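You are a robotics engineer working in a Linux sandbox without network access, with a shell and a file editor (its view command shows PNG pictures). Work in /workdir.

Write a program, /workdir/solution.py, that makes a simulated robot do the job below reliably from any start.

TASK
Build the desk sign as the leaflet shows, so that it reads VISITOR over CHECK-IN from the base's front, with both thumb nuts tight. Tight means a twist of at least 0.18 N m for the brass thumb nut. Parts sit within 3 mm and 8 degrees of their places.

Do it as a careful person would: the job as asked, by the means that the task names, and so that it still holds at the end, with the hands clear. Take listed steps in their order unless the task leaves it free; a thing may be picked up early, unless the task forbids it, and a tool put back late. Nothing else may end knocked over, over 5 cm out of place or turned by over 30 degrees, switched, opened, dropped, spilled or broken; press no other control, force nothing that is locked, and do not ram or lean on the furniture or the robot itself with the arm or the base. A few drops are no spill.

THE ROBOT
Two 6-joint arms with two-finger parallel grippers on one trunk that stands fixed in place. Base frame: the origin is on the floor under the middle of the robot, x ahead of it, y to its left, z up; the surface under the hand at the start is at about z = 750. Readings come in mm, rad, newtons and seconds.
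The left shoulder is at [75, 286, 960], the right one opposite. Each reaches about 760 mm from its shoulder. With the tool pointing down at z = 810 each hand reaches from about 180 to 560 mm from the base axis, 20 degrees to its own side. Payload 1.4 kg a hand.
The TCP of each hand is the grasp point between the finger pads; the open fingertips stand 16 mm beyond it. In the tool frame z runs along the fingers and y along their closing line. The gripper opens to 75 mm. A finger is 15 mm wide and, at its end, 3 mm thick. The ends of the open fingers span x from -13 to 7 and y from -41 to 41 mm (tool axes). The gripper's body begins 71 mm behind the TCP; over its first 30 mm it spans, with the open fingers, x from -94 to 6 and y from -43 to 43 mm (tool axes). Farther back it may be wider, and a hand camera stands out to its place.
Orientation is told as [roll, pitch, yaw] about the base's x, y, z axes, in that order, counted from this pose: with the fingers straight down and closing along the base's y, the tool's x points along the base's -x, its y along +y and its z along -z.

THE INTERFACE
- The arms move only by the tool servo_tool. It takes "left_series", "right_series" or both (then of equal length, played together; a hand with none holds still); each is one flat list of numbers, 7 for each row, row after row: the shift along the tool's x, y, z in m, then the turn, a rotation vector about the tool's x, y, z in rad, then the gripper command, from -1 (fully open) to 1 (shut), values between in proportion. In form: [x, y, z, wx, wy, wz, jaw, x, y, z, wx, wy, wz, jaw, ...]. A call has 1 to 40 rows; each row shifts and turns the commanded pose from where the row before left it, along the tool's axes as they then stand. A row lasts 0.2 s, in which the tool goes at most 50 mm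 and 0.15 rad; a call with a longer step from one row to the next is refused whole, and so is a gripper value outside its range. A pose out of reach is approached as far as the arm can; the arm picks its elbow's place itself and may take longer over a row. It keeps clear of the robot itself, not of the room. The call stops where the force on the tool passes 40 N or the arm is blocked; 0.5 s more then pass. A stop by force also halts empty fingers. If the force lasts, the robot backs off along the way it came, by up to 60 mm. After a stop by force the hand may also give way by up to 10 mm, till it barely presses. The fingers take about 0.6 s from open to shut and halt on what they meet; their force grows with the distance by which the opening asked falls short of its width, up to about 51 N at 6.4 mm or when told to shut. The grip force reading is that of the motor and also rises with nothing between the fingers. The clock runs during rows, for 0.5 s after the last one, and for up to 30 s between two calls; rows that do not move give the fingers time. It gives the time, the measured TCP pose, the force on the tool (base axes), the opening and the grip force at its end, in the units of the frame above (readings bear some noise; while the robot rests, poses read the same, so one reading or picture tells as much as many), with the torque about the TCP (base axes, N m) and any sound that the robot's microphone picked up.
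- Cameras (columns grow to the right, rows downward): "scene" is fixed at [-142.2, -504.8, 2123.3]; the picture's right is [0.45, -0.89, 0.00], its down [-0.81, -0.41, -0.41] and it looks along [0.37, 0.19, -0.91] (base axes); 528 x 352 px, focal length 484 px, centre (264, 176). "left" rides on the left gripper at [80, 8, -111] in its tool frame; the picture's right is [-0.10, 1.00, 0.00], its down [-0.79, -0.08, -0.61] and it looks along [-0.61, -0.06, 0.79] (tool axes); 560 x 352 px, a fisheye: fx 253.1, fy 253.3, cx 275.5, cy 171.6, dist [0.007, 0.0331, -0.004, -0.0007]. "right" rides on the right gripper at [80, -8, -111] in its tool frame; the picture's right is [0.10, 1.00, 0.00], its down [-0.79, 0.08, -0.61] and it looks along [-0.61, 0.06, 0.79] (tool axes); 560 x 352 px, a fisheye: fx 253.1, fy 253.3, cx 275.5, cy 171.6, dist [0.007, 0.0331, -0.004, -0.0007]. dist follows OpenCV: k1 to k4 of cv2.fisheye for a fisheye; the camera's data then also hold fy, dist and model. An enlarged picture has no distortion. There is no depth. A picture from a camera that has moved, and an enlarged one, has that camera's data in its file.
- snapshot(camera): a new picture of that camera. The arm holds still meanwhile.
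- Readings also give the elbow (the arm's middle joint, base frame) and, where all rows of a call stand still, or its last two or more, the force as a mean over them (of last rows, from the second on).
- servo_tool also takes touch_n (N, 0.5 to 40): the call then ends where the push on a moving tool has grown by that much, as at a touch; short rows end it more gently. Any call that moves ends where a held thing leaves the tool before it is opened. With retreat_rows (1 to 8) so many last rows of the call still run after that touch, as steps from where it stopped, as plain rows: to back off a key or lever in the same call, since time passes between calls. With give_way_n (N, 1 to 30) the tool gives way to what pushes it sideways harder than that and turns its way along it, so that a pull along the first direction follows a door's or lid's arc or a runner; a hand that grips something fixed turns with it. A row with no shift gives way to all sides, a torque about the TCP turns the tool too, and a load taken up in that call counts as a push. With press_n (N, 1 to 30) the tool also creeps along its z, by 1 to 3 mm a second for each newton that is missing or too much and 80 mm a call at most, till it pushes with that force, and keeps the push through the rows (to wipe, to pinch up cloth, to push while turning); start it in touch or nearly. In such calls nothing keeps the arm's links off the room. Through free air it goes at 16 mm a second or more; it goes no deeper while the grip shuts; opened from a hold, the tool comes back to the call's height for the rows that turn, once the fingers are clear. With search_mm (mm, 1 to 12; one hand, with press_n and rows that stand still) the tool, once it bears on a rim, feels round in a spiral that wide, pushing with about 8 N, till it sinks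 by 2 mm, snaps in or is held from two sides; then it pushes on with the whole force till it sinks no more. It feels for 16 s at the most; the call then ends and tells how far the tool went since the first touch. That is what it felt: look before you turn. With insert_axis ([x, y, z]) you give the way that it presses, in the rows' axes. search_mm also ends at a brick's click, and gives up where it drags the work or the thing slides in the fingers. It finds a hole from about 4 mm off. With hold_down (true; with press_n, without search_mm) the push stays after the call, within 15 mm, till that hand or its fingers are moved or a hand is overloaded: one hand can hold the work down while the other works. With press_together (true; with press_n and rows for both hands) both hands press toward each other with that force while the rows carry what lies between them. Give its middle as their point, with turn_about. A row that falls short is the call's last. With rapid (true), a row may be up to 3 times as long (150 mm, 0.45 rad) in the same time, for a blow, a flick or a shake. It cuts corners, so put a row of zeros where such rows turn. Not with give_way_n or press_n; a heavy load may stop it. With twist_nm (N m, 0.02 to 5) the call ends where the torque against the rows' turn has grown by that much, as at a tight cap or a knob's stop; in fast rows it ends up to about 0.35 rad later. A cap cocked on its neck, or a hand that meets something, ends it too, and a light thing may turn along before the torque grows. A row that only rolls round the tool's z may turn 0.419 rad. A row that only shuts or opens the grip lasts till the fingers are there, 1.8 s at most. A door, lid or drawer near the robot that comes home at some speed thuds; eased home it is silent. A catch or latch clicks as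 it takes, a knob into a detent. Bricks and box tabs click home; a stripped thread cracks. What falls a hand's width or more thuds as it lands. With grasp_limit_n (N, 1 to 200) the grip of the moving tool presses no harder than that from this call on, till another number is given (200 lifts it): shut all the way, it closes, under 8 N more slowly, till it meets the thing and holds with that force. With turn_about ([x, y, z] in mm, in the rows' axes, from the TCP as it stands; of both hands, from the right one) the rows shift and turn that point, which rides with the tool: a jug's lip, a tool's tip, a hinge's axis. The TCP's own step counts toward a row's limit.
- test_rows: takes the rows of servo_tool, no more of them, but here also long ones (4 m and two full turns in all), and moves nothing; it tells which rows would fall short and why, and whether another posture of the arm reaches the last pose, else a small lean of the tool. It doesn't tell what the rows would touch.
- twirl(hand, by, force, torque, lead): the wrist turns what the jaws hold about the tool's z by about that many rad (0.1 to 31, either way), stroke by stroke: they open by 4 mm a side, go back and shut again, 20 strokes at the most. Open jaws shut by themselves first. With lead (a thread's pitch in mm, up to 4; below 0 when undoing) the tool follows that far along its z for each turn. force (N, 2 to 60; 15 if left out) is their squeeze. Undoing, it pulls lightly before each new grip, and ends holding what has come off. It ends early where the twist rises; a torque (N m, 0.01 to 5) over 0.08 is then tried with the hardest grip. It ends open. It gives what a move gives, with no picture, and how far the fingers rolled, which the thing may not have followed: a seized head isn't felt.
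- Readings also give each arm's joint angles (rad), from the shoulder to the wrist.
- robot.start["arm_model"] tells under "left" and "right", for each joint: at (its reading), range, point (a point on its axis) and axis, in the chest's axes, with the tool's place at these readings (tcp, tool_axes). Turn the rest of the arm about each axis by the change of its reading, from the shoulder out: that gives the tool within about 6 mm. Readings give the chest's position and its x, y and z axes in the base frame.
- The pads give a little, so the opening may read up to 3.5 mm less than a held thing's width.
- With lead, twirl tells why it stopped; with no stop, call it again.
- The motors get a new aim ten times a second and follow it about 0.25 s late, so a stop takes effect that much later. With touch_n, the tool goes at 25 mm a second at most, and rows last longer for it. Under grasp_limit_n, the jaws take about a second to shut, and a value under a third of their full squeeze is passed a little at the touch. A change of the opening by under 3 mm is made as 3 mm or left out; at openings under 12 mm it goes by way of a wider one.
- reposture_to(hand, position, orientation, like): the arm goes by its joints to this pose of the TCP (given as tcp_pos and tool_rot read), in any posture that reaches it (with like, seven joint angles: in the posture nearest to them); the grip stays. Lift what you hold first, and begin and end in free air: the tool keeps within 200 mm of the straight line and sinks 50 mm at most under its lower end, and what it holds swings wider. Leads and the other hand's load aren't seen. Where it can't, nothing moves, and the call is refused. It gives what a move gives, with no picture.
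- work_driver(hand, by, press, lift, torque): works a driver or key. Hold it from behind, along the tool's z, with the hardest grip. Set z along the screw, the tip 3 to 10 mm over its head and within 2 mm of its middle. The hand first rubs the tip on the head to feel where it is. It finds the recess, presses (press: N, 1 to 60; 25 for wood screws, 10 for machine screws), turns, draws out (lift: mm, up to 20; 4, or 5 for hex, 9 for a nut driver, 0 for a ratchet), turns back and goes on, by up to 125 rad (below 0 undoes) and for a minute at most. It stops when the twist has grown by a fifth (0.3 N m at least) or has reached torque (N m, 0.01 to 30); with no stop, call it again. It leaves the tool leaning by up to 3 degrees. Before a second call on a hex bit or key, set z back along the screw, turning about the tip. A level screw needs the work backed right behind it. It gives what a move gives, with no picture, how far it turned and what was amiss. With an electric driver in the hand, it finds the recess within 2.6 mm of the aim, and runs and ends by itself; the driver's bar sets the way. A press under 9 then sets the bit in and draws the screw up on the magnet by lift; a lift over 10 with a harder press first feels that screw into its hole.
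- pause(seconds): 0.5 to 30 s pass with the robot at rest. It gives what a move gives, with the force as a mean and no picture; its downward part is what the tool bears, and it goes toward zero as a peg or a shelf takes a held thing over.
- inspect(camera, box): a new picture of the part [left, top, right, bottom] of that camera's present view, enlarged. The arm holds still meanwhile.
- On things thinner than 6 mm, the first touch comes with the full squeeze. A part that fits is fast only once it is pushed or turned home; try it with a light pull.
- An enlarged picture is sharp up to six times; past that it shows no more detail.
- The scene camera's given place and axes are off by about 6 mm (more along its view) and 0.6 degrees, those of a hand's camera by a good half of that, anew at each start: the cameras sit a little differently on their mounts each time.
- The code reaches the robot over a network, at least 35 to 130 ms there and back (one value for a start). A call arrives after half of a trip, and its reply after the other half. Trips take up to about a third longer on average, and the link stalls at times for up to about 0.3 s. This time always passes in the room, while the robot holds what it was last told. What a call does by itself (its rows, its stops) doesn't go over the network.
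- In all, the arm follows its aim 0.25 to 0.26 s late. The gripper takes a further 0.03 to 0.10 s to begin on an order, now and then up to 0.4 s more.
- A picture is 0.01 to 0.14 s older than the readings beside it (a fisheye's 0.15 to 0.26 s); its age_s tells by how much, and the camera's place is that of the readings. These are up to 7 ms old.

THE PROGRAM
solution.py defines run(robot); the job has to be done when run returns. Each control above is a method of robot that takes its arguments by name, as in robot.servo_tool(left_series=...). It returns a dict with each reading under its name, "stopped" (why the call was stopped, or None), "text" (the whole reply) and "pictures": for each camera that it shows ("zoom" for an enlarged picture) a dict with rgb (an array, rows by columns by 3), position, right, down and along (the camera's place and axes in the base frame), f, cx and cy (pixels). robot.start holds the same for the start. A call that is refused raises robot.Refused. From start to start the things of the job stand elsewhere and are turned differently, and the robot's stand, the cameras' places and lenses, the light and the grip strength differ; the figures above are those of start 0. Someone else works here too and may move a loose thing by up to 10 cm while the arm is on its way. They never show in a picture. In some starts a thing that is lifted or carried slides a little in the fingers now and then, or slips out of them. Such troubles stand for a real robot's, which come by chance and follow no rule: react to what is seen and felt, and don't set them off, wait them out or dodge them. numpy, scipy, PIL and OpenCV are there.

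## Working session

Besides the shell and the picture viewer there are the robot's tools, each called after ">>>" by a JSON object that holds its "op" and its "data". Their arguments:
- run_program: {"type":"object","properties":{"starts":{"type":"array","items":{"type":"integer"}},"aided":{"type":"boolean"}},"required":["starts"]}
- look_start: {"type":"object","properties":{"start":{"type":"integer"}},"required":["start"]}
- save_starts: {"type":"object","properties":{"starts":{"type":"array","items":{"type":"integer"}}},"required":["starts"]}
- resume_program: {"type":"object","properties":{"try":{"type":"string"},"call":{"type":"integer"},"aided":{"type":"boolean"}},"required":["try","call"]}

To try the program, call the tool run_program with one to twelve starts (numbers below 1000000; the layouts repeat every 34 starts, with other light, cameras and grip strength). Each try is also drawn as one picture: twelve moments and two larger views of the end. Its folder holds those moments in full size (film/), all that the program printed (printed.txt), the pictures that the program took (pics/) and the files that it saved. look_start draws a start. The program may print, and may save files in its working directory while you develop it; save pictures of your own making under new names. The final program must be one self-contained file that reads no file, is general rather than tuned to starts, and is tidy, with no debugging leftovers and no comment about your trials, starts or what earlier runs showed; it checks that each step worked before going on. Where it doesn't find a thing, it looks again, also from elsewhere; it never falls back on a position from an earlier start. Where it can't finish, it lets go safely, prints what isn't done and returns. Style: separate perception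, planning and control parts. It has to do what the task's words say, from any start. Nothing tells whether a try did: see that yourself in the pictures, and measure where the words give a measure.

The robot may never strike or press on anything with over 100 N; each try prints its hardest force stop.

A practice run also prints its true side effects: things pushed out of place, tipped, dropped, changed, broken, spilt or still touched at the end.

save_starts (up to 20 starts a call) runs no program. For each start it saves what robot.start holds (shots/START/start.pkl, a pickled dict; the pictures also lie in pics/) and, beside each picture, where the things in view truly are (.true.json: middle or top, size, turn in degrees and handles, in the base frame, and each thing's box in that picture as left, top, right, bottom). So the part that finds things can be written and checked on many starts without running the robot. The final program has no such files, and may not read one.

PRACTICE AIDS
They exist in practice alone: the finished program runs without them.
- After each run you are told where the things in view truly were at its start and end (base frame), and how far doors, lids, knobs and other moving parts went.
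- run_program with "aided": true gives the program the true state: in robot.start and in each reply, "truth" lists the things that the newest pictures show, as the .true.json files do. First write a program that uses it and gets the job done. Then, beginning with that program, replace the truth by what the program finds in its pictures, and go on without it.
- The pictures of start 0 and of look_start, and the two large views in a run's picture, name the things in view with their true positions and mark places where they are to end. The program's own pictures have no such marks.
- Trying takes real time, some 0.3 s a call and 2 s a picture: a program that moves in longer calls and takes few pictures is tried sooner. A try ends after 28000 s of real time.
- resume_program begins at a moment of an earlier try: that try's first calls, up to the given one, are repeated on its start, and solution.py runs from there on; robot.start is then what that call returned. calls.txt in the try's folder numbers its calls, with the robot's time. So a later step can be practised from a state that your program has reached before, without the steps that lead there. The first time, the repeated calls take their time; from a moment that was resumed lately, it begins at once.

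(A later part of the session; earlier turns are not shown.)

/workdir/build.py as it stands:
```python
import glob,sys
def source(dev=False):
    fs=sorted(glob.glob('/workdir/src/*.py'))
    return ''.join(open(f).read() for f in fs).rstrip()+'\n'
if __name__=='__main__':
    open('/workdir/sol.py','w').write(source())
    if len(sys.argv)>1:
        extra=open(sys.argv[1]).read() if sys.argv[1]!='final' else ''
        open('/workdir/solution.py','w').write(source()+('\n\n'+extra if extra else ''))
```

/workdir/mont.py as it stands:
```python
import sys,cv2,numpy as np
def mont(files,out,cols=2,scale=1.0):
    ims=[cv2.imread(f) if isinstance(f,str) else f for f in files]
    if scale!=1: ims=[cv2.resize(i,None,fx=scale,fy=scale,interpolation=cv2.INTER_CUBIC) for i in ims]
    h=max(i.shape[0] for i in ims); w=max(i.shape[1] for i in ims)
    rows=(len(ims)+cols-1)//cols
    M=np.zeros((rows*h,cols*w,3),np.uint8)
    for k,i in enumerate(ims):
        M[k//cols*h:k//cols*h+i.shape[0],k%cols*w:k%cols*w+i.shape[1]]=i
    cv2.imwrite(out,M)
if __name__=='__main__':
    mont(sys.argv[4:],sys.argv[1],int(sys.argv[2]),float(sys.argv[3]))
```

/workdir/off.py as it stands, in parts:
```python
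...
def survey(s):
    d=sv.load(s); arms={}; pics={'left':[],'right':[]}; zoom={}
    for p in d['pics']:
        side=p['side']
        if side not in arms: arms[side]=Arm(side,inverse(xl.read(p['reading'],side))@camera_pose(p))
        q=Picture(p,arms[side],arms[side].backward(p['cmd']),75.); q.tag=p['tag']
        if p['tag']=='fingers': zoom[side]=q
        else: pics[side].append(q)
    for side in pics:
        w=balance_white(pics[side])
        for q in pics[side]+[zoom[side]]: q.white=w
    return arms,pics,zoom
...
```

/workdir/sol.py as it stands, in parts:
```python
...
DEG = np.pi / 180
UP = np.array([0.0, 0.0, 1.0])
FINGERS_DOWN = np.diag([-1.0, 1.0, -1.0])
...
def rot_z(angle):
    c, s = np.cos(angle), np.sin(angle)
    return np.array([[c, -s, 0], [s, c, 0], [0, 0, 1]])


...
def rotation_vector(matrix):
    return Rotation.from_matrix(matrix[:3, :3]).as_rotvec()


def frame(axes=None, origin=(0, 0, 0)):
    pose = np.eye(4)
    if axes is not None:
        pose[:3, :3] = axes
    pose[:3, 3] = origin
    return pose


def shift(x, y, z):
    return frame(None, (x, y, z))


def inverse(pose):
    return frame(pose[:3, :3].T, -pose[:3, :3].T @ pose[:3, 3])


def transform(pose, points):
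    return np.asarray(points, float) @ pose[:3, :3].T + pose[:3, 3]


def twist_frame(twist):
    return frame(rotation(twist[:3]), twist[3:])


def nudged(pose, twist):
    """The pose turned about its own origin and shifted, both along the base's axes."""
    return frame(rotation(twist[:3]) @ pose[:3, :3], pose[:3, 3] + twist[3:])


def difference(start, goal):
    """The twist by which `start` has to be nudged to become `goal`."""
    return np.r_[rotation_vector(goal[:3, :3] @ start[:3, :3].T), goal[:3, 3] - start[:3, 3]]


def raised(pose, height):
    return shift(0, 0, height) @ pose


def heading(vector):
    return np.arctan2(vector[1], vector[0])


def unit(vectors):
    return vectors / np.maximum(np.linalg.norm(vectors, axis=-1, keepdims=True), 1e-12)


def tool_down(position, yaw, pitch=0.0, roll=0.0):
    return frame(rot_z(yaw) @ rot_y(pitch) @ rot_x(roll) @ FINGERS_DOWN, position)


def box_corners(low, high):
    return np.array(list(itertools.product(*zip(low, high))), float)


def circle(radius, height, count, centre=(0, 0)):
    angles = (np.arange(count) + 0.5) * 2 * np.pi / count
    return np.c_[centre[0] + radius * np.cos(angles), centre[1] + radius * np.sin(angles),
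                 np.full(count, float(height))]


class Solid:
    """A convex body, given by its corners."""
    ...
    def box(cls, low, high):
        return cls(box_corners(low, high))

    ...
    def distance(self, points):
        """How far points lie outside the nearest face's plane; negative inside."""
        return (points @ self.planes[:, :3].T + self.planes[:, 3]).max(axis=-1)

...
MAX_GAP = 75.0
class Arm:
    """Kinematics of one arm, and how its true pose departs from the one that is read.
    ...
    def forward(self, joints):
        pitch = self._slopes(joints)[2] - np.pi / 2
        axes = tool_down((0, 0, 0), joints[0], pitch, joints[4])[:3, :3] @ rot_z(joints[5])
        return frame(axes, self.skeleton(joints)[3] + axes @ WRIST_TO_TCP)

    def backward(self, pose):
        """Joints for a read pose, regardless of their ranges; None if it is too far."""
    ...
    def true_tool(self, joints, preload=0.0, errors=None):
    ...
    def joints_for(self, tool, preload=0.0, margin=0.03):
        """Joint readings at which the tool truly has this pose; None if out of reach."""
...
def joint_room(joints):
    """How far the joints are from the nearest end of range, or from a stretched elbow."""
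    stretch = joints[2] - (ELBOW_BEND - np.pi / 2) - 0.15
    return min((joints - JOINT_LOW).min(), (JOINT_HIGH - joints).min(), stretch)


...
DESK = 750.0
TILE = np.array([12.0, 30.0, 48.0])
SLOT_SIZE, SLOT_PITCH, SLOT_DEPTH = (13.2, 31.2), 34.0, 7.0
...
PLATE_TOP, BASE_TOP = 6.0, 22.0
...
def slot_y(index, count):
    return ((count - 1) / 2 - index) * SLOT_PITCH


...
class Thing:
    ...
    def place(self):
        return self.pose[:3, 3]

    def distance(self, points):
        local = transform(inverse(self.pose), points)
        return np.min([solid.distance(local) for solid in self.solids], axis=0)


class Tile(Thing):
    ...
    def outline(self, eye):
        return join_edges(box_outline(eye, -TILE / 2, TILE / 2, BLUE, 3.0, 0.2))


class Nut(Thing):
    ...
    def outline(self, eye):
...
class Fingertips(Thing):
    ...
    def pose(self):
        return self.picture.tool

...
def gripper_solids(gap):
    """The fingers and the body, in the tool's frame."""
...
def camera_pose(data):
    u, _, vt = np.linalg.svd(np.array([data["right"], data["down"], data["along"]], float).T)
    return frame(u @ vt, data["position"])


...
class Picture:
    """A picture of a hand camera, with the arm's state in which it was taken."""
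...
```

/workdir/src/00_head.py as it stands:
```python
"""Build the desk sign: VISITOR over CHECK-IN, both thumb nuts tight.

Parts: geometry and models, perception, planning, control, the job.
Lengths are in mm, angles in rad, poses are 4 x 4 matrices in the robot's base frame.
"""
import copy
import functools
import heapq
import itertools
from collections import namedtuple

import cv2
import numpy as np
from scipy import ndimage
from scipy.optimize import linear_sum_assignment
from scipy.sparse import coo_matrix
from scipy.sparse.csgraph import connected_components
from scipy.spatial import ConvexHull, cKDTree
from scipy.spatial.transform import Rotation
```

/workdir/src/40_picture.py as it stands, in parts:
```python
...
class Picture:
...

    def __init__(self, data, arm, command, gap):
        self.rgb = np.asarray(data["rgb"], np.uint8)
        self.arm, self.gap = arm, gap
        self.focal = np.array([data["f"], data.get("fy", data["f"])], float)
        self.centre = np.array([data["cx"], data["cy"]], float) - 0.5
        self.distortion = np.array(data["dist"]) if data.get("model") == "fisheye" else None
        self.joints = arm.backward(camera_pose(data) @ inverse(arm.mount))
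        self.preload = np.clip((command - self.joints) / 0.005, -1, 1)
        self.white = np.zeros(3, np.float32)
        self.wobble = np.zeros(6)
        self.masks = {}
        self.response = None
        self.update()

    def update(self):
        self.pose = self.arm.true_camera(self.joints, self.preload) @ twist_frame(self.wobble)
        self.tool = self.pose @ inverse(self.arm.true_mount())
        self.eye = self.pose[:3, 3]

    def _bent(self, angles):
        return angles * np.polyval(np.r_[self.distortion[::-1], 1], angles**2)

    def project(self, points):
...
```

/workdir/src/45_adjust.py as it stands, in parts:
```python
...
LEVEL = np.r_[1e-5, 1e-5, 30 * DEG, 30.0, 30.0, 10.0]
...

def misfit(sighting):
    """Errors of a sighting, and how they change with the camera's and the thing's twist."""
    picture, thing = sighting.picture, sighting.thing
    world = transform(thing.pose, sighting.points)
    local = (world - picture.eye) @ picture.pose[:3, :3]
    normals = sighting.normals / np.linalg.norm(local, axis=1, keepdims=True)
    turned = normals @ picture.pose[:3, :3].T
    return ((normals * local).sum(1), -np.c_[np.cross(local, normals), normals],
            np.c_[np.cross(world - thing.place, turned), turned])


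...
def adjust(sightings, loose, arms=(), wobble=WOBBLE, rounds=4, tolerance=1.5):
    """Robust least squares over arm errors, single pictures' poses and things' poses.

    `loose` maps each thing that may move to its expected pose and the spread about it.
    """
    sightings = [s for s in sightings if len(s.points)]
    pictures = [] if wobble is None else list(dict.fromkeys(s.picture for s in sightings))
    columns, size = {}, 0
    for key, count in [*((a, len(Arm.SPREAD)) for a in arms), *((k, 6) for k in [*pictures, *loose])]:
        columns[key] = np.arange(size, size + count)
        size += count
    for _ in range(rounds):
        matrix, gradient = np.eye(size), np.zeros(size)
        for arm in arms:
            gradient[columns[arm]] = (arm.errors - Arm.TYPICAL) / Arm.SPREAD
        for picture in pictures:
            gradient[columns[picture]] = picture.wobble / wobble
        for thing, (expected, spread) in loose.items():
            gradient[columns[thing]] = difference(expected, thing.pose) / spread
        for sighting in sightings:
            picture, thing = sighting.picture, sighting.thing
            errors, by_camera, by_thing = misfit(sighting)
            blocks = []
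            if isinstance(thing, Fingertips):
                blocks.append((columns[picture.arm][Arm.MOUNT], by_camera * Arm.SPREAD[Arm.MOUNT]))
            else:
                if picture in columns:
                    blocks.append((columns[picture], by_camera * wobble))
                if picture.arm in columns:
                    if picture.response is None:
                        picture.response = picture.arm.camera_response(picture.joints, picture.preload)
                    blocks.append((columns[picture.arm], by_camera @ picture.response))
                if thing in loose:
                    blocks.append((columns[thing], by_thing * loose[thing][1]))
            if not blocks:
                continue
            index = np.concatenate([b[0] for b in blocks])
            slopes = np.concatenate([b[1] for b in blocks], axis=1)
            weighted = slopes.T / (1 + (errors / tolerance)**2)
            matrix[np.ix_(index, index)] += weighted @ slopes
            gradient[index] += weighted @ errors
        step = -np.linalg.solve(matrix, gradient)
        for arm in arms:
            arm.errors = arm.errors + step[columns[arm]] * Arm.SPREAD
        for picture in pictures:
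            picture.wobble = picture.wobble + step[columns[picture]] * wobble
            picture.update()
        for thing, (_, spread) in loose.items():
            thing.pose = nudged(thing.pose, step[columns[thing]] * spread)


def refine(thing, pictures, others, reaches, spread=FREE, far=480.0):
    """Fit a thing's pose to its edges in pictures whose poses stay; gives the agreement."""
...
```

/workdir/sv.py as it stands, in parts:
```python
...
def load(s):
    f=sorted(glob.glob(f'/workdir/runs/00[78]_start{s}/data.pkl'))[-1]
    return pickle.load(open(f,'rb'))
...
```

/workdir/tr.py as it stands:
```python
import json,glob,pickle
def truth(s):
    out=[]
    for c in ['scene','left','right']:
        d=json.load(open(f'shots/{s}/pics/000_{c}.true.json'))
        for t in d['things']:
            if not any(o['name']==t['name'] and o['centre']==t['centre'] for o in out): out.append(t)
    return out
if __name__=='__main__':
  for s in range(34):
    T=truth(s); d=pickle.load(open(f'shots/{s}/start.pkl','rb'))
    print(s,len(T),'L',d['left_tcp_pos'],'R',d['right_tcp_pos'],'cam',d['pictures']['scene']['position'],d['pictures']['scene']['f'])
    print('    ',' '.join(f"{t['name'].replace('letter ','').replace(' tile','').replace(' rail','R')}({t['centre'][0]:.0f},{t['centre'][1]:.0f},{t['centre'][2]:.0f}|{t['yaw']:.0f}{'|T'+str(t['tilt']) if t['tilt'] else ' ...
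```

View /workdir/v/a.png

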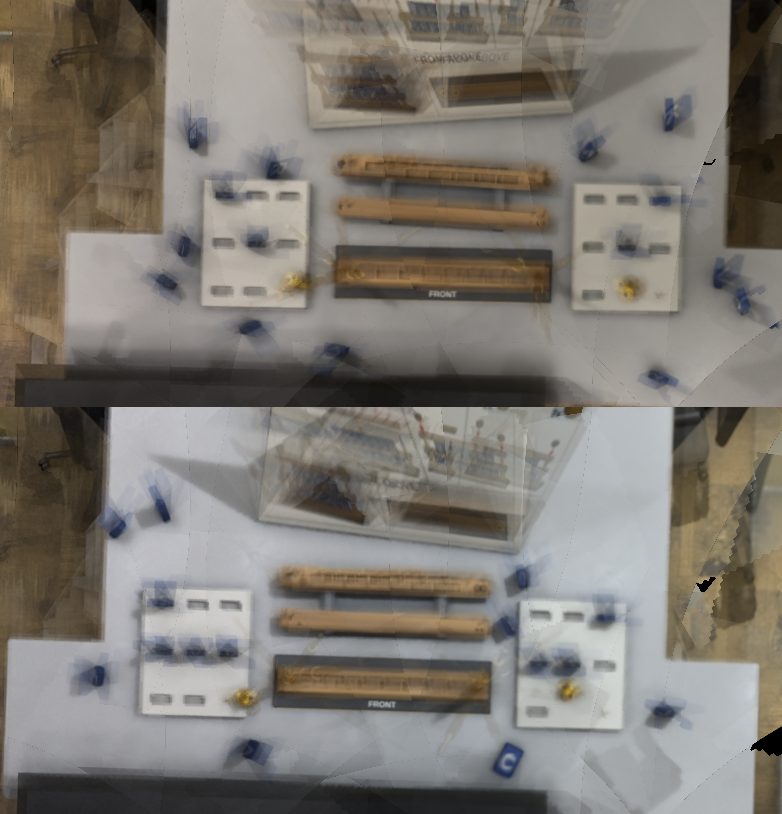

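```bash
cd /workdir && mkdir -p cal && cp /tmp/cal*.pkl cal/ && cat > src/70_plan.py <<'EOF'


# ======================================================================================
# Planning: free space and routes
# ======================================================================================

APPROACH, LIFT = 70.0, 35.0
TIGHT, ROOMY = 2.0, 16.0


def surface_points(solid, step):
    """Points on the faces of a solid that is a box, or two rectangles joined by planes."""
    corners = solid.corners.reshape(2, 2, 2, 3)
    shares = [np.linspace(0, 1, int(np.abs(np.diff(corners, axis=k)).max() / step) + 2) for k in range(3)]
    weights = [np.c_[1 - share, share] for share in shares]
    points = np.einsum("ia,jb,kc,abcx->ijkx", *weights, corners)
    outer = np.ones(points.shape[:3], bool)
    outer[1:-1, 1:-1, 1:-1] = False
    return points[outer]


@functools.lru_cache(maxsize=None)
def gripper_points(gap):
    """Points on the fingers, the body, the wrist and the camera, in the tool's frame."""
    *fingers, body, wrist = gripper_solids(gap)
    camera = Solid.box((7, -30, -150), (110, 30, -96))
    rings = [circle(32, z, 12, (-44, 0)) for z in range(-200, -101, 25)]
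    return np.concatenate([*(surface_points(finger, 7.0) for finger in fingers),
                           surface_points(body, 13.0), surface_points(camera, 13.0), *rings])


def load_points(thing, grip):
    """Points on a held thing, in the tool's frame."""
    points = [s.corners if len(s.corners) > 8 else surface_points(s, 9.0) for s in thing.solids]
    return transform(grip, np.concatenate(points))


def clearance(points, obstacles):
    """The least distance from the points to the desk and the obstacles, up to 40 mm."""
    low, high = points.min(0), points.max(0)
    room = min(40.0, low[2] - DESK)
    for thing in obstacles:
        reach = thing.radius + max(room, 0)
        if np.linalg.norm(np.clip(thing.place, low, high) - thing.place) < reach:
            near = ((points - thing.place)**2).sum(1) < reach**2
            if near.any():
                room = min(room, thing.distance(points[near]).min())
    return room


def link_clearance(arm, joints, obstacles):
    skeleton = arm.skeleton(joints)
    points = np.r_[np.linspace(skeleton[1], skeleton[2], 6), skeleton[3:]]
    return min([t.distance(points).min() - 50 for t in obstacles if t.radius > 200], default=40.0)


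def backed(tool, distance):
    return tool @ shift(0, 0, -distance)


def leg_clearance(arm, start, end, points, obstacles, needed):
    """Whether the straight way between two postures keeps the needed distance from all."""
    count = int(np.abs((end - start) * [500, 500, 450, 300, 250, 200]).max() / 12) + 2
    for joints in np.linspace(start, end, count)[np.argsort(np.arange(count) * 0.618 % 1)]:
        if (clearance(transform(arm.true_tool(joints), points), obstacles) < needed
                or link_clearance(arm, joints, obstacles) < 0):
            return False
    return True


def escapes(arm, joints, points, obstacles):
    """Ways up from a posture into roomy space, as (cost, postures)."""
    tool = arm.true_tool(joints)
    needed = min(clearance(transform(tool, points), obstacles) - 1.5, ROOMY)
    inward = -unit(np.r_[(tool[:3, 3] - arm.foot)[:2], 0])
    ways = []
    for lean in (0.0, 0.7, -0.4):
        way = [joints]
        for height in (0, 20, 45, 75, 110, 150, 190):
            step = arm.joints_for(shift(*(height * (UP + lean * inward))) @ tool) if height else joints
            if step is None or not leg_clearance(arm, way[-1], step, points, obstacles, needed):
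                break
            way = [joints, step] if height else way
            if clearance(transform(arm.true_tool(step), points), obstacles) > ROOMY:
                ways.append((height * (1 + abs(lean)), way))
    for cost, way in list(ways):
        high = arm.backward(arm.forward(CARRY_POSTURE))
        high[[0, 5]] = way[-1][[0, 5]]
        ways.append((cost + 400, [*way, high]))
    return ways


def plan_route(arm, start, goal, points, obstacles):
    """The lowest clear route between two postures, as a list of postures; None if none."""
    pairs = itertools.product(escapes(arm, start, points, obstacles), escapes(arm, goal, points, obstacles))
    known = {}
    for (_, up), (_, down) in sorted(pairs, key=lambda pair: pair[0][0] + pair[1][0]):
        legs = [(up[-1], down[-1]), *(way[-2:] for way in (up, down) if way[-1][1] == CARRY_POSTURE[1])]
        for leg in legs:
            key = np.array(leg).tobytes()
            if key not in known:
                known[key] = leg_clearance(arm, *leg, points, obstacles, ROOMY)
            if not known[key]:
                break
        else:
            return [*up[1:], *down[::-1]]
    return None


# ======================================================================================
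# Planning: grasps
# ======================================================================================

Grasp = namedtuple("Grasp", "tool width cost")


def grasp_frame(closing, approach, point):
    return frame(np.c_[np.cross(closing, approach), closing, approach], point)


def tile_grasps():
    """Grasps across each pair of faces, from all around, deep and shallow."""
    grasps = []
    for axis, flip, angle in itertools.product(range(3), (1, -1), np.arange(0, 360, 10) * DEG):
        closing = flip * np.eye(3)[axis]
        approach = np.roll([0, np.cos(angle), np.sin(angle)], axis)
        rim = (TILE / 2 / np.maximum(np.abs(approach), 1e-9)).min()
        for bite, cost in ((24, 0.0), (17, 0.5), (10, 1.5)):
            if bite < 1.5 * rim + 2:
                tool = grasp_frame(closing, approach, (bite - 16 - rim) * approach)
                grasps.append(Grasp(tool, TILE[axis], cost + 0.5 * axis))
    return grasps


def open_gap(grasp):
    return round(min(grasp.width + 18, MAX_GAP))


def grasp_cost(arm, grasp, pose, obstacles):
    """How awkward it is to take or leave a thing at a pose with a grasp; inf if impossible."""
    tool = pose @ grasp.tool
    if tool[2, 2] > -0.55:
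        return np.inf
    room = 40.0
    for way in (tool, backed(tool, APPROACH), raised(tool, LIFT)):
        joints = arm.joints_for(way, margin=0.06)
        if joints is None or link_clearance(arm, joints, obstacles) < 5:
            return np.inf
        room = min(room, joint_room(joints))
    gap = open_gap(grasp)
    opened, closed = gripper_points(gap), gripper_points(round(grasp.width))
    checks = [(tool, closed), *((backed(tool, d), opened) for d in (0, 12, 30, 50, APPROACH)),
              (raised(tool, 15), closed), (raised(tool, LIFT), closed)]
    clear = 40.0
    for way, points in checks:
        clear = min(clear, clearance(transform(way, points), obstacles))
        if clear < TIGHT:
            return np.inf
    return grasp.cost + 3 * (1 + tool[2, 2]) + 6 / clear + 0.1 / room
EOF
python - <<'EOF'
p='/workdir/src/70_plan.py'; s=open(p).read()
s=s.replace("TIGHT, ROOMY = 2.0, 16.0\n","TIGHT, ROOMY = 2.0, 16.0\nCARRY_POSTURE = np.array([0.0, 0.1, 1.6, np.pi - 1.7, 0.0, 0.0])\n")
s=s.replace("high = arm.backward(arm.forward(CARRY_POSTURE))","high = CARRY_POSTURE.copy()")
open(p,'w').write(s)
EOF
cat > src/80_hand.py <<'EOF'


# ======================================================================================
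# Control: one hand
# ======================================================================================

HALF_BAND = np.array([0.004, 0.015, 0.015, 0.010, 0.012, 0.011])
LEVERS = np.array([400.0, 400.0, 350.0, 240.0, 170.0, 60.0])
ROW_SHIFT, ROW_TURN, MAX_ROWS = 45.0, 0.14, 40


class Hand:
    """Moves one arm. Its joints stop short of their command by a friction band, so each
    command is sent that far beyond its goal; the bands are learned on the way."""

    def __init__(self, robot, side):
        self.robot, self.side = robot, side
        self.reading = robot.start
        read = self.read_pose()
        self.arm = Arm(side, inverse(read) @ camera_pose(robot.start["pictures"][side]))
        self.command = self.joints
        self.band = {1: HALF_BAND.copy(), -1: HALF_BAND.copy()}
        self.jaw, self.white = -1.0, np.zeros(3, np.float32)
        self.held, self.grip = None, None

    def read_pose(self):
        axes = Rotation.from_euler("xyz", self.reading[self.side + "_tool_rot"]).as_matrix()
        return frame(axes @ FINGERS_DOWN, self.reading[self.side + "_tcp_pos"])

    @property
    def joints(self):
        return self.arm.backward(self.read_pose())

    @property
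    def preload(self):
        return np.clip((self.command - self.joints) / 0.005, -1, 1)

    @property
    def tool(self):
        return self.arm.true_tool(self.joints, self.preload)

    @property
    def gap(self):
        return self.reading[self.side + "_finger_gap"]

    def look(self, box=None):
        if box is None:
            data = self.robot.snapshot(camera=self.side)["pictures"][self.side]
        else:
            data = self.robot.inspect(camera=self.side, box=[float(b) for b in box])["pictures"]["zoom"]
        picture = Picture(data, self.arm, self.command, self.gap)
        picture.white = self.white
        return picture

    def send(self, commands, rest=1, **options):
        """Play one row for each joint command; gives why the call was stopped, or None."""
        poses = [self.arm.forward(joints) for joints in [self.command, *commands]]
        steps = [inverse(a) @ b for a, b in zip(poses, poses[1:])] + [np.eye(4)] * rest
        rows = np.array([[*(step[:3, 3] / 1000), *rotation_vector(step), self.jaw] for step in steps])
        for first in range(0, len(rows), MAX_ROWS):
            series = {self.side + "_series": rows[first:first + MAX_ROWS].ravel().tolist()}
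            self.reading = self.robot.servo_tool(**series, **options)
            stopped = self.reading["stopped"] or ("short" in self.reading["text"] and "fell short")
            if stopped:
                self.command = self.joints
                return stopped
        self.command = commands[-1] if len(commands) else self.command
        return None

    def _lead(self, direction):
        return np.where(direction > 0, self.band[1], -self.band[-1])

    def _rows_to(self, start, end, pace):
        """Commands from one to another in steps that a row can make."""
        for count in itertools.count(1):
            commands = np.linspace(start, end, count + 1)
            poses = [self.arm.forward(joints) for joints in commands]
            steps = np.array([difference(a, b) for a, b in zip(poses, poses[1:])])
            turn, move = np.linalg.norm(steps.reshape(-1, 2, 3), axis=2).max(0)
            if turn < ROW_TURN and move < pace:
                return list(commands[1:])

    def follow(self, postures, pace=ROW_SHIFT, dwell=1, rest=2, **options):
        """Go through these postures, in a straight line of the joints from each to the next."""
        commands, here = [self.command], self.joints
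        lead = self.command - here
        for posture in postures:
            moving = np.abs(posture - here) * LEVERS > 0.15
            turned = np.where(moving, self._lead(posture - here), lead)
            if np.abs(turned - lead).max() > 0.004:
                commands += self._rows_to(commands[-1], here + turned, ROW_SHIFT)
            lead = turned
            commands += self._rows_to(here + lead, posture + lead, pace)
            commands += commands[-1:] * dwell
            here = posture
        return self.send(commands[1:], max(rest - dwell, 0), **options)

    def posture_for(self, tool):
        """The joints for a true pose, with the backlash of the way there."""
        joints = self.arm.joints_for(tool, self.preload, 0.0)
        if joints is None:
            raise Trouble("a pose is out of reach")
        moving = np.abs(joints - self.joints) > 0.001
        preload = np.where(moving, np.sign(joints - self.joints), self.preload)
        better = self.arm.joints_for(tool, preload, 0.0)
        return joints if better is None else better

    def line(self, goal, pace=15.0, **options):
        """Go to a true pose in a straight line."""
        start = self.tool
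        twist = difference(start, goal)
        count = int(max(np.linalg.norm(twist[3:]) / 14, np.linalg.norm(twist[:3]) / 0.1)) + 1
        postures = [self.posture_for(nudged(start, twist * k / count)) for k in range(1, count + 1)]
        return self.follow(postures, pace, dwell=0, **options)

    def trim(self, goal, within=0.5, tries=5):
        """Bring the tool to a true pose near by, joint by joint; gives the error left."""
        posture = self.posture_for(goal)
        for attempt in range(tries + 1):
            before = self.joints
            twist = difference(self.arm.forward(before), self.arm.forward(posture))
            error = max(np.linalg.norm(twist[3:]), 60 * np.linalg.norm(twist[:3]))
            if error < within or attempt == tries:
                return error
            miss = np.abs(posture - before) * LEVERS
            active = miss > min(0.4 * within, 0.5 * miss.max())
            direction = np.where(posture > before, 1, -1)
            command = np.where(active, posture + self._lead(direction), self.command)
            if self.send(self._rows_to(self.command, command, ROW_SHIFT), rest=1):
                return error
            moved = (self.joints - before) * direction * LEVERS > 0.2
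            strain = (self.command - self.joints) * direction
            for k in np.flatnonzero(active):
                self.band[direction[k]][k] = np.clip(strain[k] + 0.001 * (not moved[k]), -0.005, 0.04)

    def set_gap(self, gap, **options):
        self.jaw = float(np.clip(1 - 2 * gap / MAX_GAP, -1, 1))
        self.send([], rest=2, **options)
EOF
cat >> src/00_head.py <<'EOF'


class Trouble(Exception):
    """A step didn't work out."""
EOF
cat > t2.py <<'EOF'
from off import *
C=pickle.load(open('cal/cal0.pkl','rb')); arm=C['arms']['right']
print(arm.forward(CARRY_POSTURE),joint_room(CARRY_POSTURE),len(gripper_points(30)))
G=tile_grasps(); print(len(G))
things=[C['base'],*C['rails'],*C['tiles'],*C['nuts'],*C['trays'],C['leaflet'],C['stand']]
for t in C['tiles']:
    t0=time.time(); o=[x for x in things if x is not t]; out=[]
    for k,a in C['arms'].items():
        c=np.array([grasp_cost(a,g,t.pose,o) for g in G]); out.append((k,np.isfinite(c).sum(),c.min().round(2)))
    print(t.place,round(heading(t.pose[:3,0])/DEG),out,round(time.time()-t0,2))
EOF
python t2.py
```

```text
[[  -1.      0.      0.    313.04]
 [   0.      1.      0.   -300.  ]
 [   0.      0.     -1.   1010.32]
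 [   0.      0.      0.      1.  ]] 0.09440734641020687 1814
456
[299.53 184.09 774.  ] 148 [('right', 6, 0.66), ('left', 56, 0.47)] 1.28
[ 304.73 -700.85  774.  ] 78 [('right', 29, 0.7), ('left', 0, inf)] 0.44
[191.09 -90.68 774.  ] 171 [('right', 5, 1.32), ('left', 6, 1.43)] 1.09
[ 262.05 -735.95  774.  ] 109 [('right', 49, 0.6), ('left', 0, inf)] 0.79
[355.84 156.12 774.  ] 78 [('right', 12, 1.46), ('left', 49, 0.65)] 1.41
[475.78  13.06 774.  ] 73 [('right', 21, 0.88), ('left', 31, 0.82)] 1.22
[529.94 141.06 774.  ] 90 [('right', 0, inf), ('left', 31, 0.58)] 0.78
[359.59  41.81 778.65] 179 [('right', 26, 0.61), ('left', 40, 0.57)] 1.74
[ 504.42 -490.69  774.  ] 34 [('right', 26, 0.51), ('left', 0, inf)] 0.7
[227.06  51.19 774.  ] 23 [('right', 13, 1.16), ('left', 24, 0.65)] 1.29
[ 427.43 -605.    778.36] 179 [('right', 29, 0.64), ('left', 0, inf)] 0.69
[ 146.08 -602.98  774.  ] 156 [('right', 51, 0.41), ('left', 0, inf)] 0.83
[ 557.74 -619.12  774.  ] 92 [('right', 8, 1.11), ('left', 0, inf)] 0.16
[436.22  92.5  778.75] 178 [('right', 19, 0.83), ('left', 55, 0.61)] 1.67
[ 352.82 -551.22  778.32] 178 [('right', 34, 0.54), ('left', 0, inf)] 0.86
```

```bash
cd /workdir && python - <<'EOF'
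p='src/45_adjust.py'; s=open(p).read()
s=s.replace('''    `loose` maps each thing that may move to its expected pose and the spread about it.
    """
''','''    `loose` maps each thing that may move to its expected pose and the spread about it: six
    numbers for the base's axes, or a matrix whose columns are the twists of one spread.
    """
    loose = {thing: (pose, np.diag(spread) if spread.ndim == 1 else spread)
             for thing, (pose, spread) in loose.items()}
''')
s=s.replace("gradient[columns[thing]] = difference(expected, thing.pose) / spread","gradient[columns[thing]] = np.linalg.solve(spread, difference(expected, thing.pose))")
s=s.replace("by_thing * loose[thing][1]","by_thing @ loose[thing][1]").replace("nudged(thing.pose, step[columns[thing]] * spread)","nudged(thing.pose, spread @ step[columns[thing]])")
s=s.replace('''def misfit(''','''def spread_along(pose, spread):
    """A spread that is given in a pose's own axes."""
    return np.kron(np.eye(2), pose[:3, :3]) * spread


def misfit(''')
open(p,'w').write(s)
p='src/40_picture.py'; s=open(p).read()
s=s.replace('''    def _bent(self''','''    def seen_from(self, joints):
        """The same lens in another posture, for working out what it would show."""
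        view = copy.copy(self)
        view.joints, view.wobble = joints, np.zeros(6)
        view.update()
        return view

    def _bent(self''')
open(p,'w').write(s)
p='src/80_hand.py'; s=open(p).read()
a=s.index('    def look(self'); b=s.index('    def send(')
s=s[:a]+'''    def look(self):
        data = self.robot.snapshot(camera=self.side)["pictures"][self.side]
        return Picture(data, self.arm, self.command, self.gap, self.white)

    def zoom(self, points, least=60.0):
        """An enlarged picture that holds these points."""
        pixels = self.lens.seen_from(self.joints).project(points)
        size = np.array(self.lens.rgb.shape[1::-1])
        half = np.clip(np.ptp(pixels, axis=0).max() / 2 + 8, least / 2, size[1] / 2)
        middle = np.clip((pixels.min(0) + pixels.max(0)) / 2, half, size - half)
        box = np.r_[middle - half, middle + half].round().tolist()
        data = self.robot.inspect(camera=self.side, box=box)["pictures"]["zoom"]
        return Picture(data, self.arm, self.command, self.gap, self.white)

'''+s[b:]
s=s.replace('''        self.held, self.grip = None, None
''','''        self.lens = Picture(robot.start["pictures"][side], self.arm, self.command, self.gap, self.white)
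        self.held, self.grip = None, None
''',1)
open(p,'w').write(s)
p='src/40_picture.py'; s=open(p).read()
s=s.replace("def __init__(self, data, arm, command, gap):","def __init__(self, data, arm, command, gap, white):").replace("        self.white = np.zeros(3, np.float32)\n        self.wobble","        self.white = white\n        self.wobble")
open(p,'w').write(s)
p='off.py'; s=open(p).read()
s=s.replace("75.); q.tag","75.,np.zeros(3,'f4')); q.tag")
open(p,'w').write(s)
EOF
cat > devx.py <<'EOF'
# ---- dev helpers (appended to the sources for experiments)
import pickle, sys, os, re, time
np.set_printoptions(precision=2, suppress=True, linewidth=200, legacy="1.25")
class _U(pickle.Unpickler):
    def find_class(self, m, n):
        return globals()[n] if m in ('sol', 'solution', '__main__', __name__) and n in globals() else super().find_class(m, n)
def start_number():
    return int(re.search(r'start(\d+)', os.getcwd()).group(1))
def load_cal(hands):
    C = _U(open(f'/workdir/cal/cal{start_number()}.pkl', 'rb')).load()
    for k, h in hands.items():
        h.arm.errors = C['arms'][k].errors; h.white = C['pics'][k][0].white
    return C
def deg6(t): return np.r_[t[:3] / DEG, t[3:]]
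def rel(a, b):
    m = inverse(a) @ b; return deg6(np.r_[rotation_vector(m), m[:3, 3]])
_n = [0]
def show(p, things, tag='', reach=1.5, others=()):
    k = 2 if p.distortion is not None else 1
    im = cv2.resize((255 * (p.rgb[..., ::-1] / 255.)**.75).astype('u1'), None, fx=k, fy=k, interpolation=cv2.INTER_CUBIC)
    for t in things:
        e = t.outline(transform(inverse(t.pose), p.eye))
        for uv in p.project(transform(t.pose, e.points)):
            if np.abs(uv).max() < 2000: cv2.circle(im, tuple(int(round(v * 16)) for v in (uv + .5) * k - .5), 12, (0, 255, 0), -1, cv2.LINE_AA, 4)
    cv2.putText(im, tag, (5, 15), 0, .5, (0, 255, 255)); _n[0] += 1
    cv2.imwrite(f'dbg_{_n[0]:03d}.png', im)
def brief(h):
    r = h.reading; s = h.side
    return f"t={r['t']:.1f} stop={r['stopped']} F={np.array(r[s+'_wrist_force'])} M={np.array(r[s+'_moment'])} gap={r[s+'_finger_gap']} gf={r[s+'_grasp_force']} lag={(h.command-h.joints)*1000}"
EOF
cat > e1.py <<'EOF'
exec(open('/workdir/devx.py').read())
def run(robot):
    H = {k: Hand(robot, k) for k in ('left', 'right')}; C = load_cal(H); h = H['right']
    base = C['base']; things = [base, *C['rails'], *C['tiles'], *C['nuts'], *C['trays'], C['leaflet'], C['stand']]
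    H['left'].follow([H['left'].arm.backward(tool_down((200, 520, 985), 55 * DEG))])
    G = tile_grasps(); done = []
    def travel(tool):
        pts = gripper_points(round(h.gap))
        if h.held: pts = np.r_[pts, load_points(h.held, h.grip)]
        t0 = time.time(); route = plan_route(h.arm, h.joints, h.posture_for(tool), pts, [t for t in things if t is not h.held])
        h.follow(route); print('  travel', len(route), round(time.time() - t0, 1), rel(tool, h.tool))
    for slot, mode in ((0, 'direct'), (1, 'search'), (2, 'search2'), (3, 'direct')):
        goal = base.pose @ shift(0, slot_y(slot, 8), BASE_TOP - SLOT_DEPTH + 24); best = (np.inf,)
        for flip in (np.eye(4), frame(rot_z(np.pi))):
            gs = [(g, grasp_cost(h.arm, g, goal @ flip, things)) for g in G if g.width == 12 and (goal @ flip @ g.tool)[1, 0] < 0]
            for t in C['tiles']:
                if t in done or t.place[1] > -450: continue
                for g, c in gs:
                    if np.isfinite(c): best = min(best, (c + grasp_cost(h.arm, g, t.pose, [x for x in things if x is not t]), t, g, flip), key=lambda b: b[0])
        c, tile, g, flip = best; others = [x for x in things if x is not tile]
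        print('SLOT', slot, mode, c, tile.place, rel(np.eye(4), frame(g.tool[:3, :3] @ FINGERS_DOWN, g.tool[:3, 3])))
        h.jaw = 1 - 2 * open_gap(g) / 75
        travel(backed(tile.pose @ g.tool, APPROACH))
        p = h.look(); old = tile.pose
        fit = refine(tile, [p], others, (6, 3, 2), np.r_[LEVEL[:5], .5]); print('  look', fit, deg6(difference(old, tile.pose))); show(p, [tile], 'pre')
        h.line(tile.pose @ g.tool); print('  down', rel(tile.pose @ g.tool, h.tool), brief(h))
        print('  trim', h.trim(tile.pose @ g.tool, 0.8), rel(tile.pose @ g.tool, h.tool), brief(h))
        h.set_gap(0); print('  shut', rel(tile.pose @ g.tool, h.tool), brief(h))
        grip = inverse(h.tool) @ tile.pose; nominal = inverse(g.tool)
        d = rel(nominal, grip); h.held = tile; h.grip = nominal @ twist_frame(np.r_[d[0] * DEG, 0, 0, 0, d[4], d[5]])
        h.line(raised(h.tool, LIFT)); print('  lift', brief(h))
        def in_hand(p, s=1.0):
            tile.pose = p.tool @ h.grip
            fit = refine(tile, [p], [], (3, 2, 1), spread_along(p.tool, np.r_[.5 * DEG, 1 * DEG * s, .5 * DEG, s, .5, s]))
            new = inverse(p.tool) @ tile.pose; print('  in hand', round(fit, 2), rel(nominal, new)); return new
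        tile.pose = h.tool @ h.grip; p = h.zoom(transform(tile.pose, tile.solids[0].corners)); h.grip = in_hand(p); show(p, [tile], 'hand')
        target = lambda up: base.pose @ shift(0, slot_y(slot, 8), BASE_TOP + 24 + up) @ flip
        travel(target(25) @ inverse(h.grip))
        def measure(up):
            pts = np.r_[transform(h.tool @ h.grip, tile.solids[0].corners), transform(base.pose, box_corners((-24, slot_y(slot, 8) - 60, 22), (24, slot_y(slot, 8) + 16, 22)))]
            p = h.zoom(pts); grip = in_hand(p); old = base.pose
            fit = refine(base, [p], [tile, *done], (4, 2, 1), np.r_[1e-5, 1e-5, 1 * DEG, 3, 3, 1.])
            e = rel(target(up), tile.pose); print('  base', round(fit, 2), deg6(difference(old, base.pose)), 'TILE ERR', e); show(p, [tile, base], f's{slot} up{up}')
            return inverse(h.tool) @ tile.pose
        grip = measure(25)
        h.line(target(3) @ inverse(grip), 8); print('  low', brief(h))
        for k in range(3):
            grip = measure(3)
            off = {'search': shift(1.5, 1.5, 0), 'search2': shift(-2, -1, 0)}.get(mode, np.eye(4))
            print('  trim', h.trim(off @ target(3) @ inverse(grip), 0.3), brief(h))
            if mode != 'direct': break
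        grip = measure(3); z0 = h.tool[2, 3]
        if mode == 'direct':
            h.line(raised(h.tool, -13), 2, touch_n=8); print('  push', h.tool[2, 3] - z0, brief(h)); print(h.reading['text'])
        else:
            axis = (h.tool[:3, :3].T @ -UP).tolist()
            h.send([], rest=3, press_n=12, search_mm=5, insert_axis=axis); print('  search', h.tool[2, 3] - z0, brief(h)); print(h.reading['text'])
        measure(-7)
        h.set_gap(open_gap(g)); h.held = None; tile.pose = target(-7); done.append(tile)
        h.line(backed(h.tool, APPROACH)); print('  away', brief(h))
        p = h.look(); show(p, [base, *done], 'after')
EOF
python build.py e1.py
```

```text
(no output)
```

>>> {"op": "run_program", "data": {"starts": [0]}}

```text
start 0: the program ran to its end; ended at 210 s after 123 calls; force stops 0; side effects: none; picture: runs/009_start0/film.png
truly, at the start (base frame, mm): slotted rail middle [465.0, -249.0, 771.0], turned -92.0 degrees; top rail middle [403.0, -247.0, 769.0], turned -92.0 degrees; letter c tile middle [186.0, -86.0, 774.0], turned 82.0 degrees; letter h tile middle [357.0, -541.0, 779.0], turned -90.0 degrees; letter e tile middle [517.0, 153.0, 774.0], turned -179.0 degrees; letter c tile middle [271.0, -726.0, 774.0], turned -159.0 degrees; letter k tile middle [562.0, -603.0, 774.0], turned -175.0 degrees; dash tile middle [344.0, 164.0, 774.0], turned 169.0 degrees; letter i tile middle [350.0, 50.0, 779.0], turned -90.0 degrees; letter n tile middle [153.0, -597.0, 774.0], turned 66.0 degrees; letter v tile middle [287.0, 190.0, 774.0], turned -121.0 degrees; letter i tile middle [432.0, -593.0, 779.0], turned -90.0 degrees; letter s tile middle [425.0, 102.0, 779.0], turned -90.0 degrees; letter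 i tile middle [313.0, -691.0, 774.0], turned 169.0 degrees; letter t tile middle [218.0, 56.0, 774.0], turned -65.0 degrees; letter o tile middle [506.0, -478.0, 774.0], turned -56.0 degrees
truly, at the end (base frame, mm): slotted rail middle [465.0, -249.0, 771.0], turned -92.0 degrees; top rail middle [403.0, -247.0, 769.0], turned -92.0 degrees; letter c tile middle [186.0, -86.0, 774.0], turned 82.0 degrees; letter h tile middle [279.0, -235.0, 780.0], turned 89.0 degrees; letter e tile middle [517.0, 153.0, 774.0], turned -179.0 degrees; letter c tile middle [271.0, -726.0, 774.0], turned -159.0 degrees; letter k tile middle [562.0, -603.0, 774.0], turned -175.0 degrees; dash tile middle [344.0, 164.0, 774.0], turned 169.0 degrees; letter i tile middle [350.0, 50.0, 779.0], turned -90.0 degrees; letter v tile middle [287.0, 190.0, 774.0], turned -121.0 degrees; letter i tile middle [238.0, -192.0, 756.0], turned 80.0 degrees; letter s tile middle [425.0, 102.0, 779.0], turned -90.0 degrees; letter i tile middle [313.0, -691.0, 774.0], turned 169.0 degrees; letter t tile middle [218.0, 56.0, 774.0], turned -65.0 degrees; letter o tile middle [318.0, -161.0, 796.0], turned 87.0 degrees; letter r tile middle [466.0, 24.0, 774.0], turned 163.0 degrees
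0.94 -2.49  0.06] TILE ERR [  2.25   3.45  -0.08 -31.46   0.72 -19.6 ]
  trim 37.086307936926914 t=194.3 stop=None F=[-6.5  4.2  2.3] M=[0.07 0.05 0.12] gap=12.2 gf=51.1 lag=[   1.04  -52.36 -139.94   97.1   -72.1    19.48]
  in hand 0.46 [-0.44  0.38  1.87 -1.38 -5.26 13.74]
  base 0.83 [-0.    0.    0.1   0.19  0.43 -0.01] TILE ERR [  1.04   3.29  -0.59 -31.26  -0.24 -19.29]
  trim 37.231857674125465 t=199.3 stop=None F=[-6.4  1.6  2.8] M=[ 0.14 -0.03 -0.03] gap=12.2 gf=51.3 lag=[  19.32  -48.34 -142.9    98.2   -75.16  -12.58]
  in hand 0.4 [-0.51  0.3   1.54 -1.33 -5.2  13.65]
  base 0.84 [-0.    0.   -0.07 -0.27 -0.17 -0.04] TILE ERR [  1.37   3.26  -0.53 -31.15  -0.81 -19.38]
  trim 37.03368616641464 t=204.2 stop=None F=[-8.1  3.6  4.5] M=[-0.03 -0.05 -0.05] gap=12.2 gf=50.6 lag=[   3.56  -49.44 -144.22  102.47  -66.46  -11.53]
  in hand 0.49 [-0.69  0.34  1.6  -1.28 -5.53 13.97]
  base 0.82 [-0.    0.    0.1   0.14 -0.27 -0.17] TILE ERR [  0.76   3.2    0.02 -31.16  -1.34 -19.06]
  push 0.4857071334330385 t=205.9 stop=stopped in row 1 (right hand): the force on the tool changed by as much as was asked; the commanded pose now lies on the row's line, as far along as the tool got F=[-0.3  0.3  2.1] M=[-0.03 -0.06  0.01] gap=12.2 gf=51.3 lag=[0. 0. 0. 0. 0. 0.]
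t: 205.9
left_tcp_pos: [198.6, 517.7, 984.1]
left_tool_rot: [-0.004, 0.007, 0.954]
left_wrist_force: [-0.2, 0.3, 0.0]
left_moment: [0.04, -0.01, 0.01]
left_finger_gap: 75.0
left_grasp_force: 0.0
left_joint angles: [-0.998, 0.119, 0.0, 1.684, 1.346, 1.569, -0.042]
left_elbow: [88.2, 343.0, 1222.0]
right_tcp_pos: [278.3, -233.3, 782.2]
right_tool_rot: [0.07, -0.41, 1.501]
right_wrist_force: [-0.3, 0.3, 2.1]
right_moment: [-0.03, -0.06, 0.01]
right_finger_gap: 12.2
right_grasp_force: 51.3
right_joint angles: [0.175, 0.183, 0.0, 2.505, 0.424, 1.157, -1.333]
right_elbow: [127.1, -288.0, 1220.0]
right joints allow a turn about the tool's z of: [3.665, -0.698]
chest position: [0.2, -0.0, 960.0]
chest axes: [[1.0, 0.0, 0.0001], [0.0, 1.0, 0.0], [-0.0001, 0.0, 1.0]]
stopped in row 1 (right hand): the force on the tool changed by as much as was asked; the commanded pose now lies on the row's line, as far along as the tool got
  in hand 0.4 [-0.64 -0.13  1.2  -1.23 -5.79 14.2 ]
  base 0.81 [-0.    0.    0.02 -1.68  1.22  0.32] TILE ERR [  1.06   2.97   0.02 -31.04  -1.56  -8.91]
  away t=209.8 stop=None F=[ 0.1  1.8 -2.9] M=[ 0.07 -0.01 -0.06] gap=30.2 gf=0.1 lag=[ -8.7  -11.46 -20.41  13.06  -6.58 -11.94]
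```

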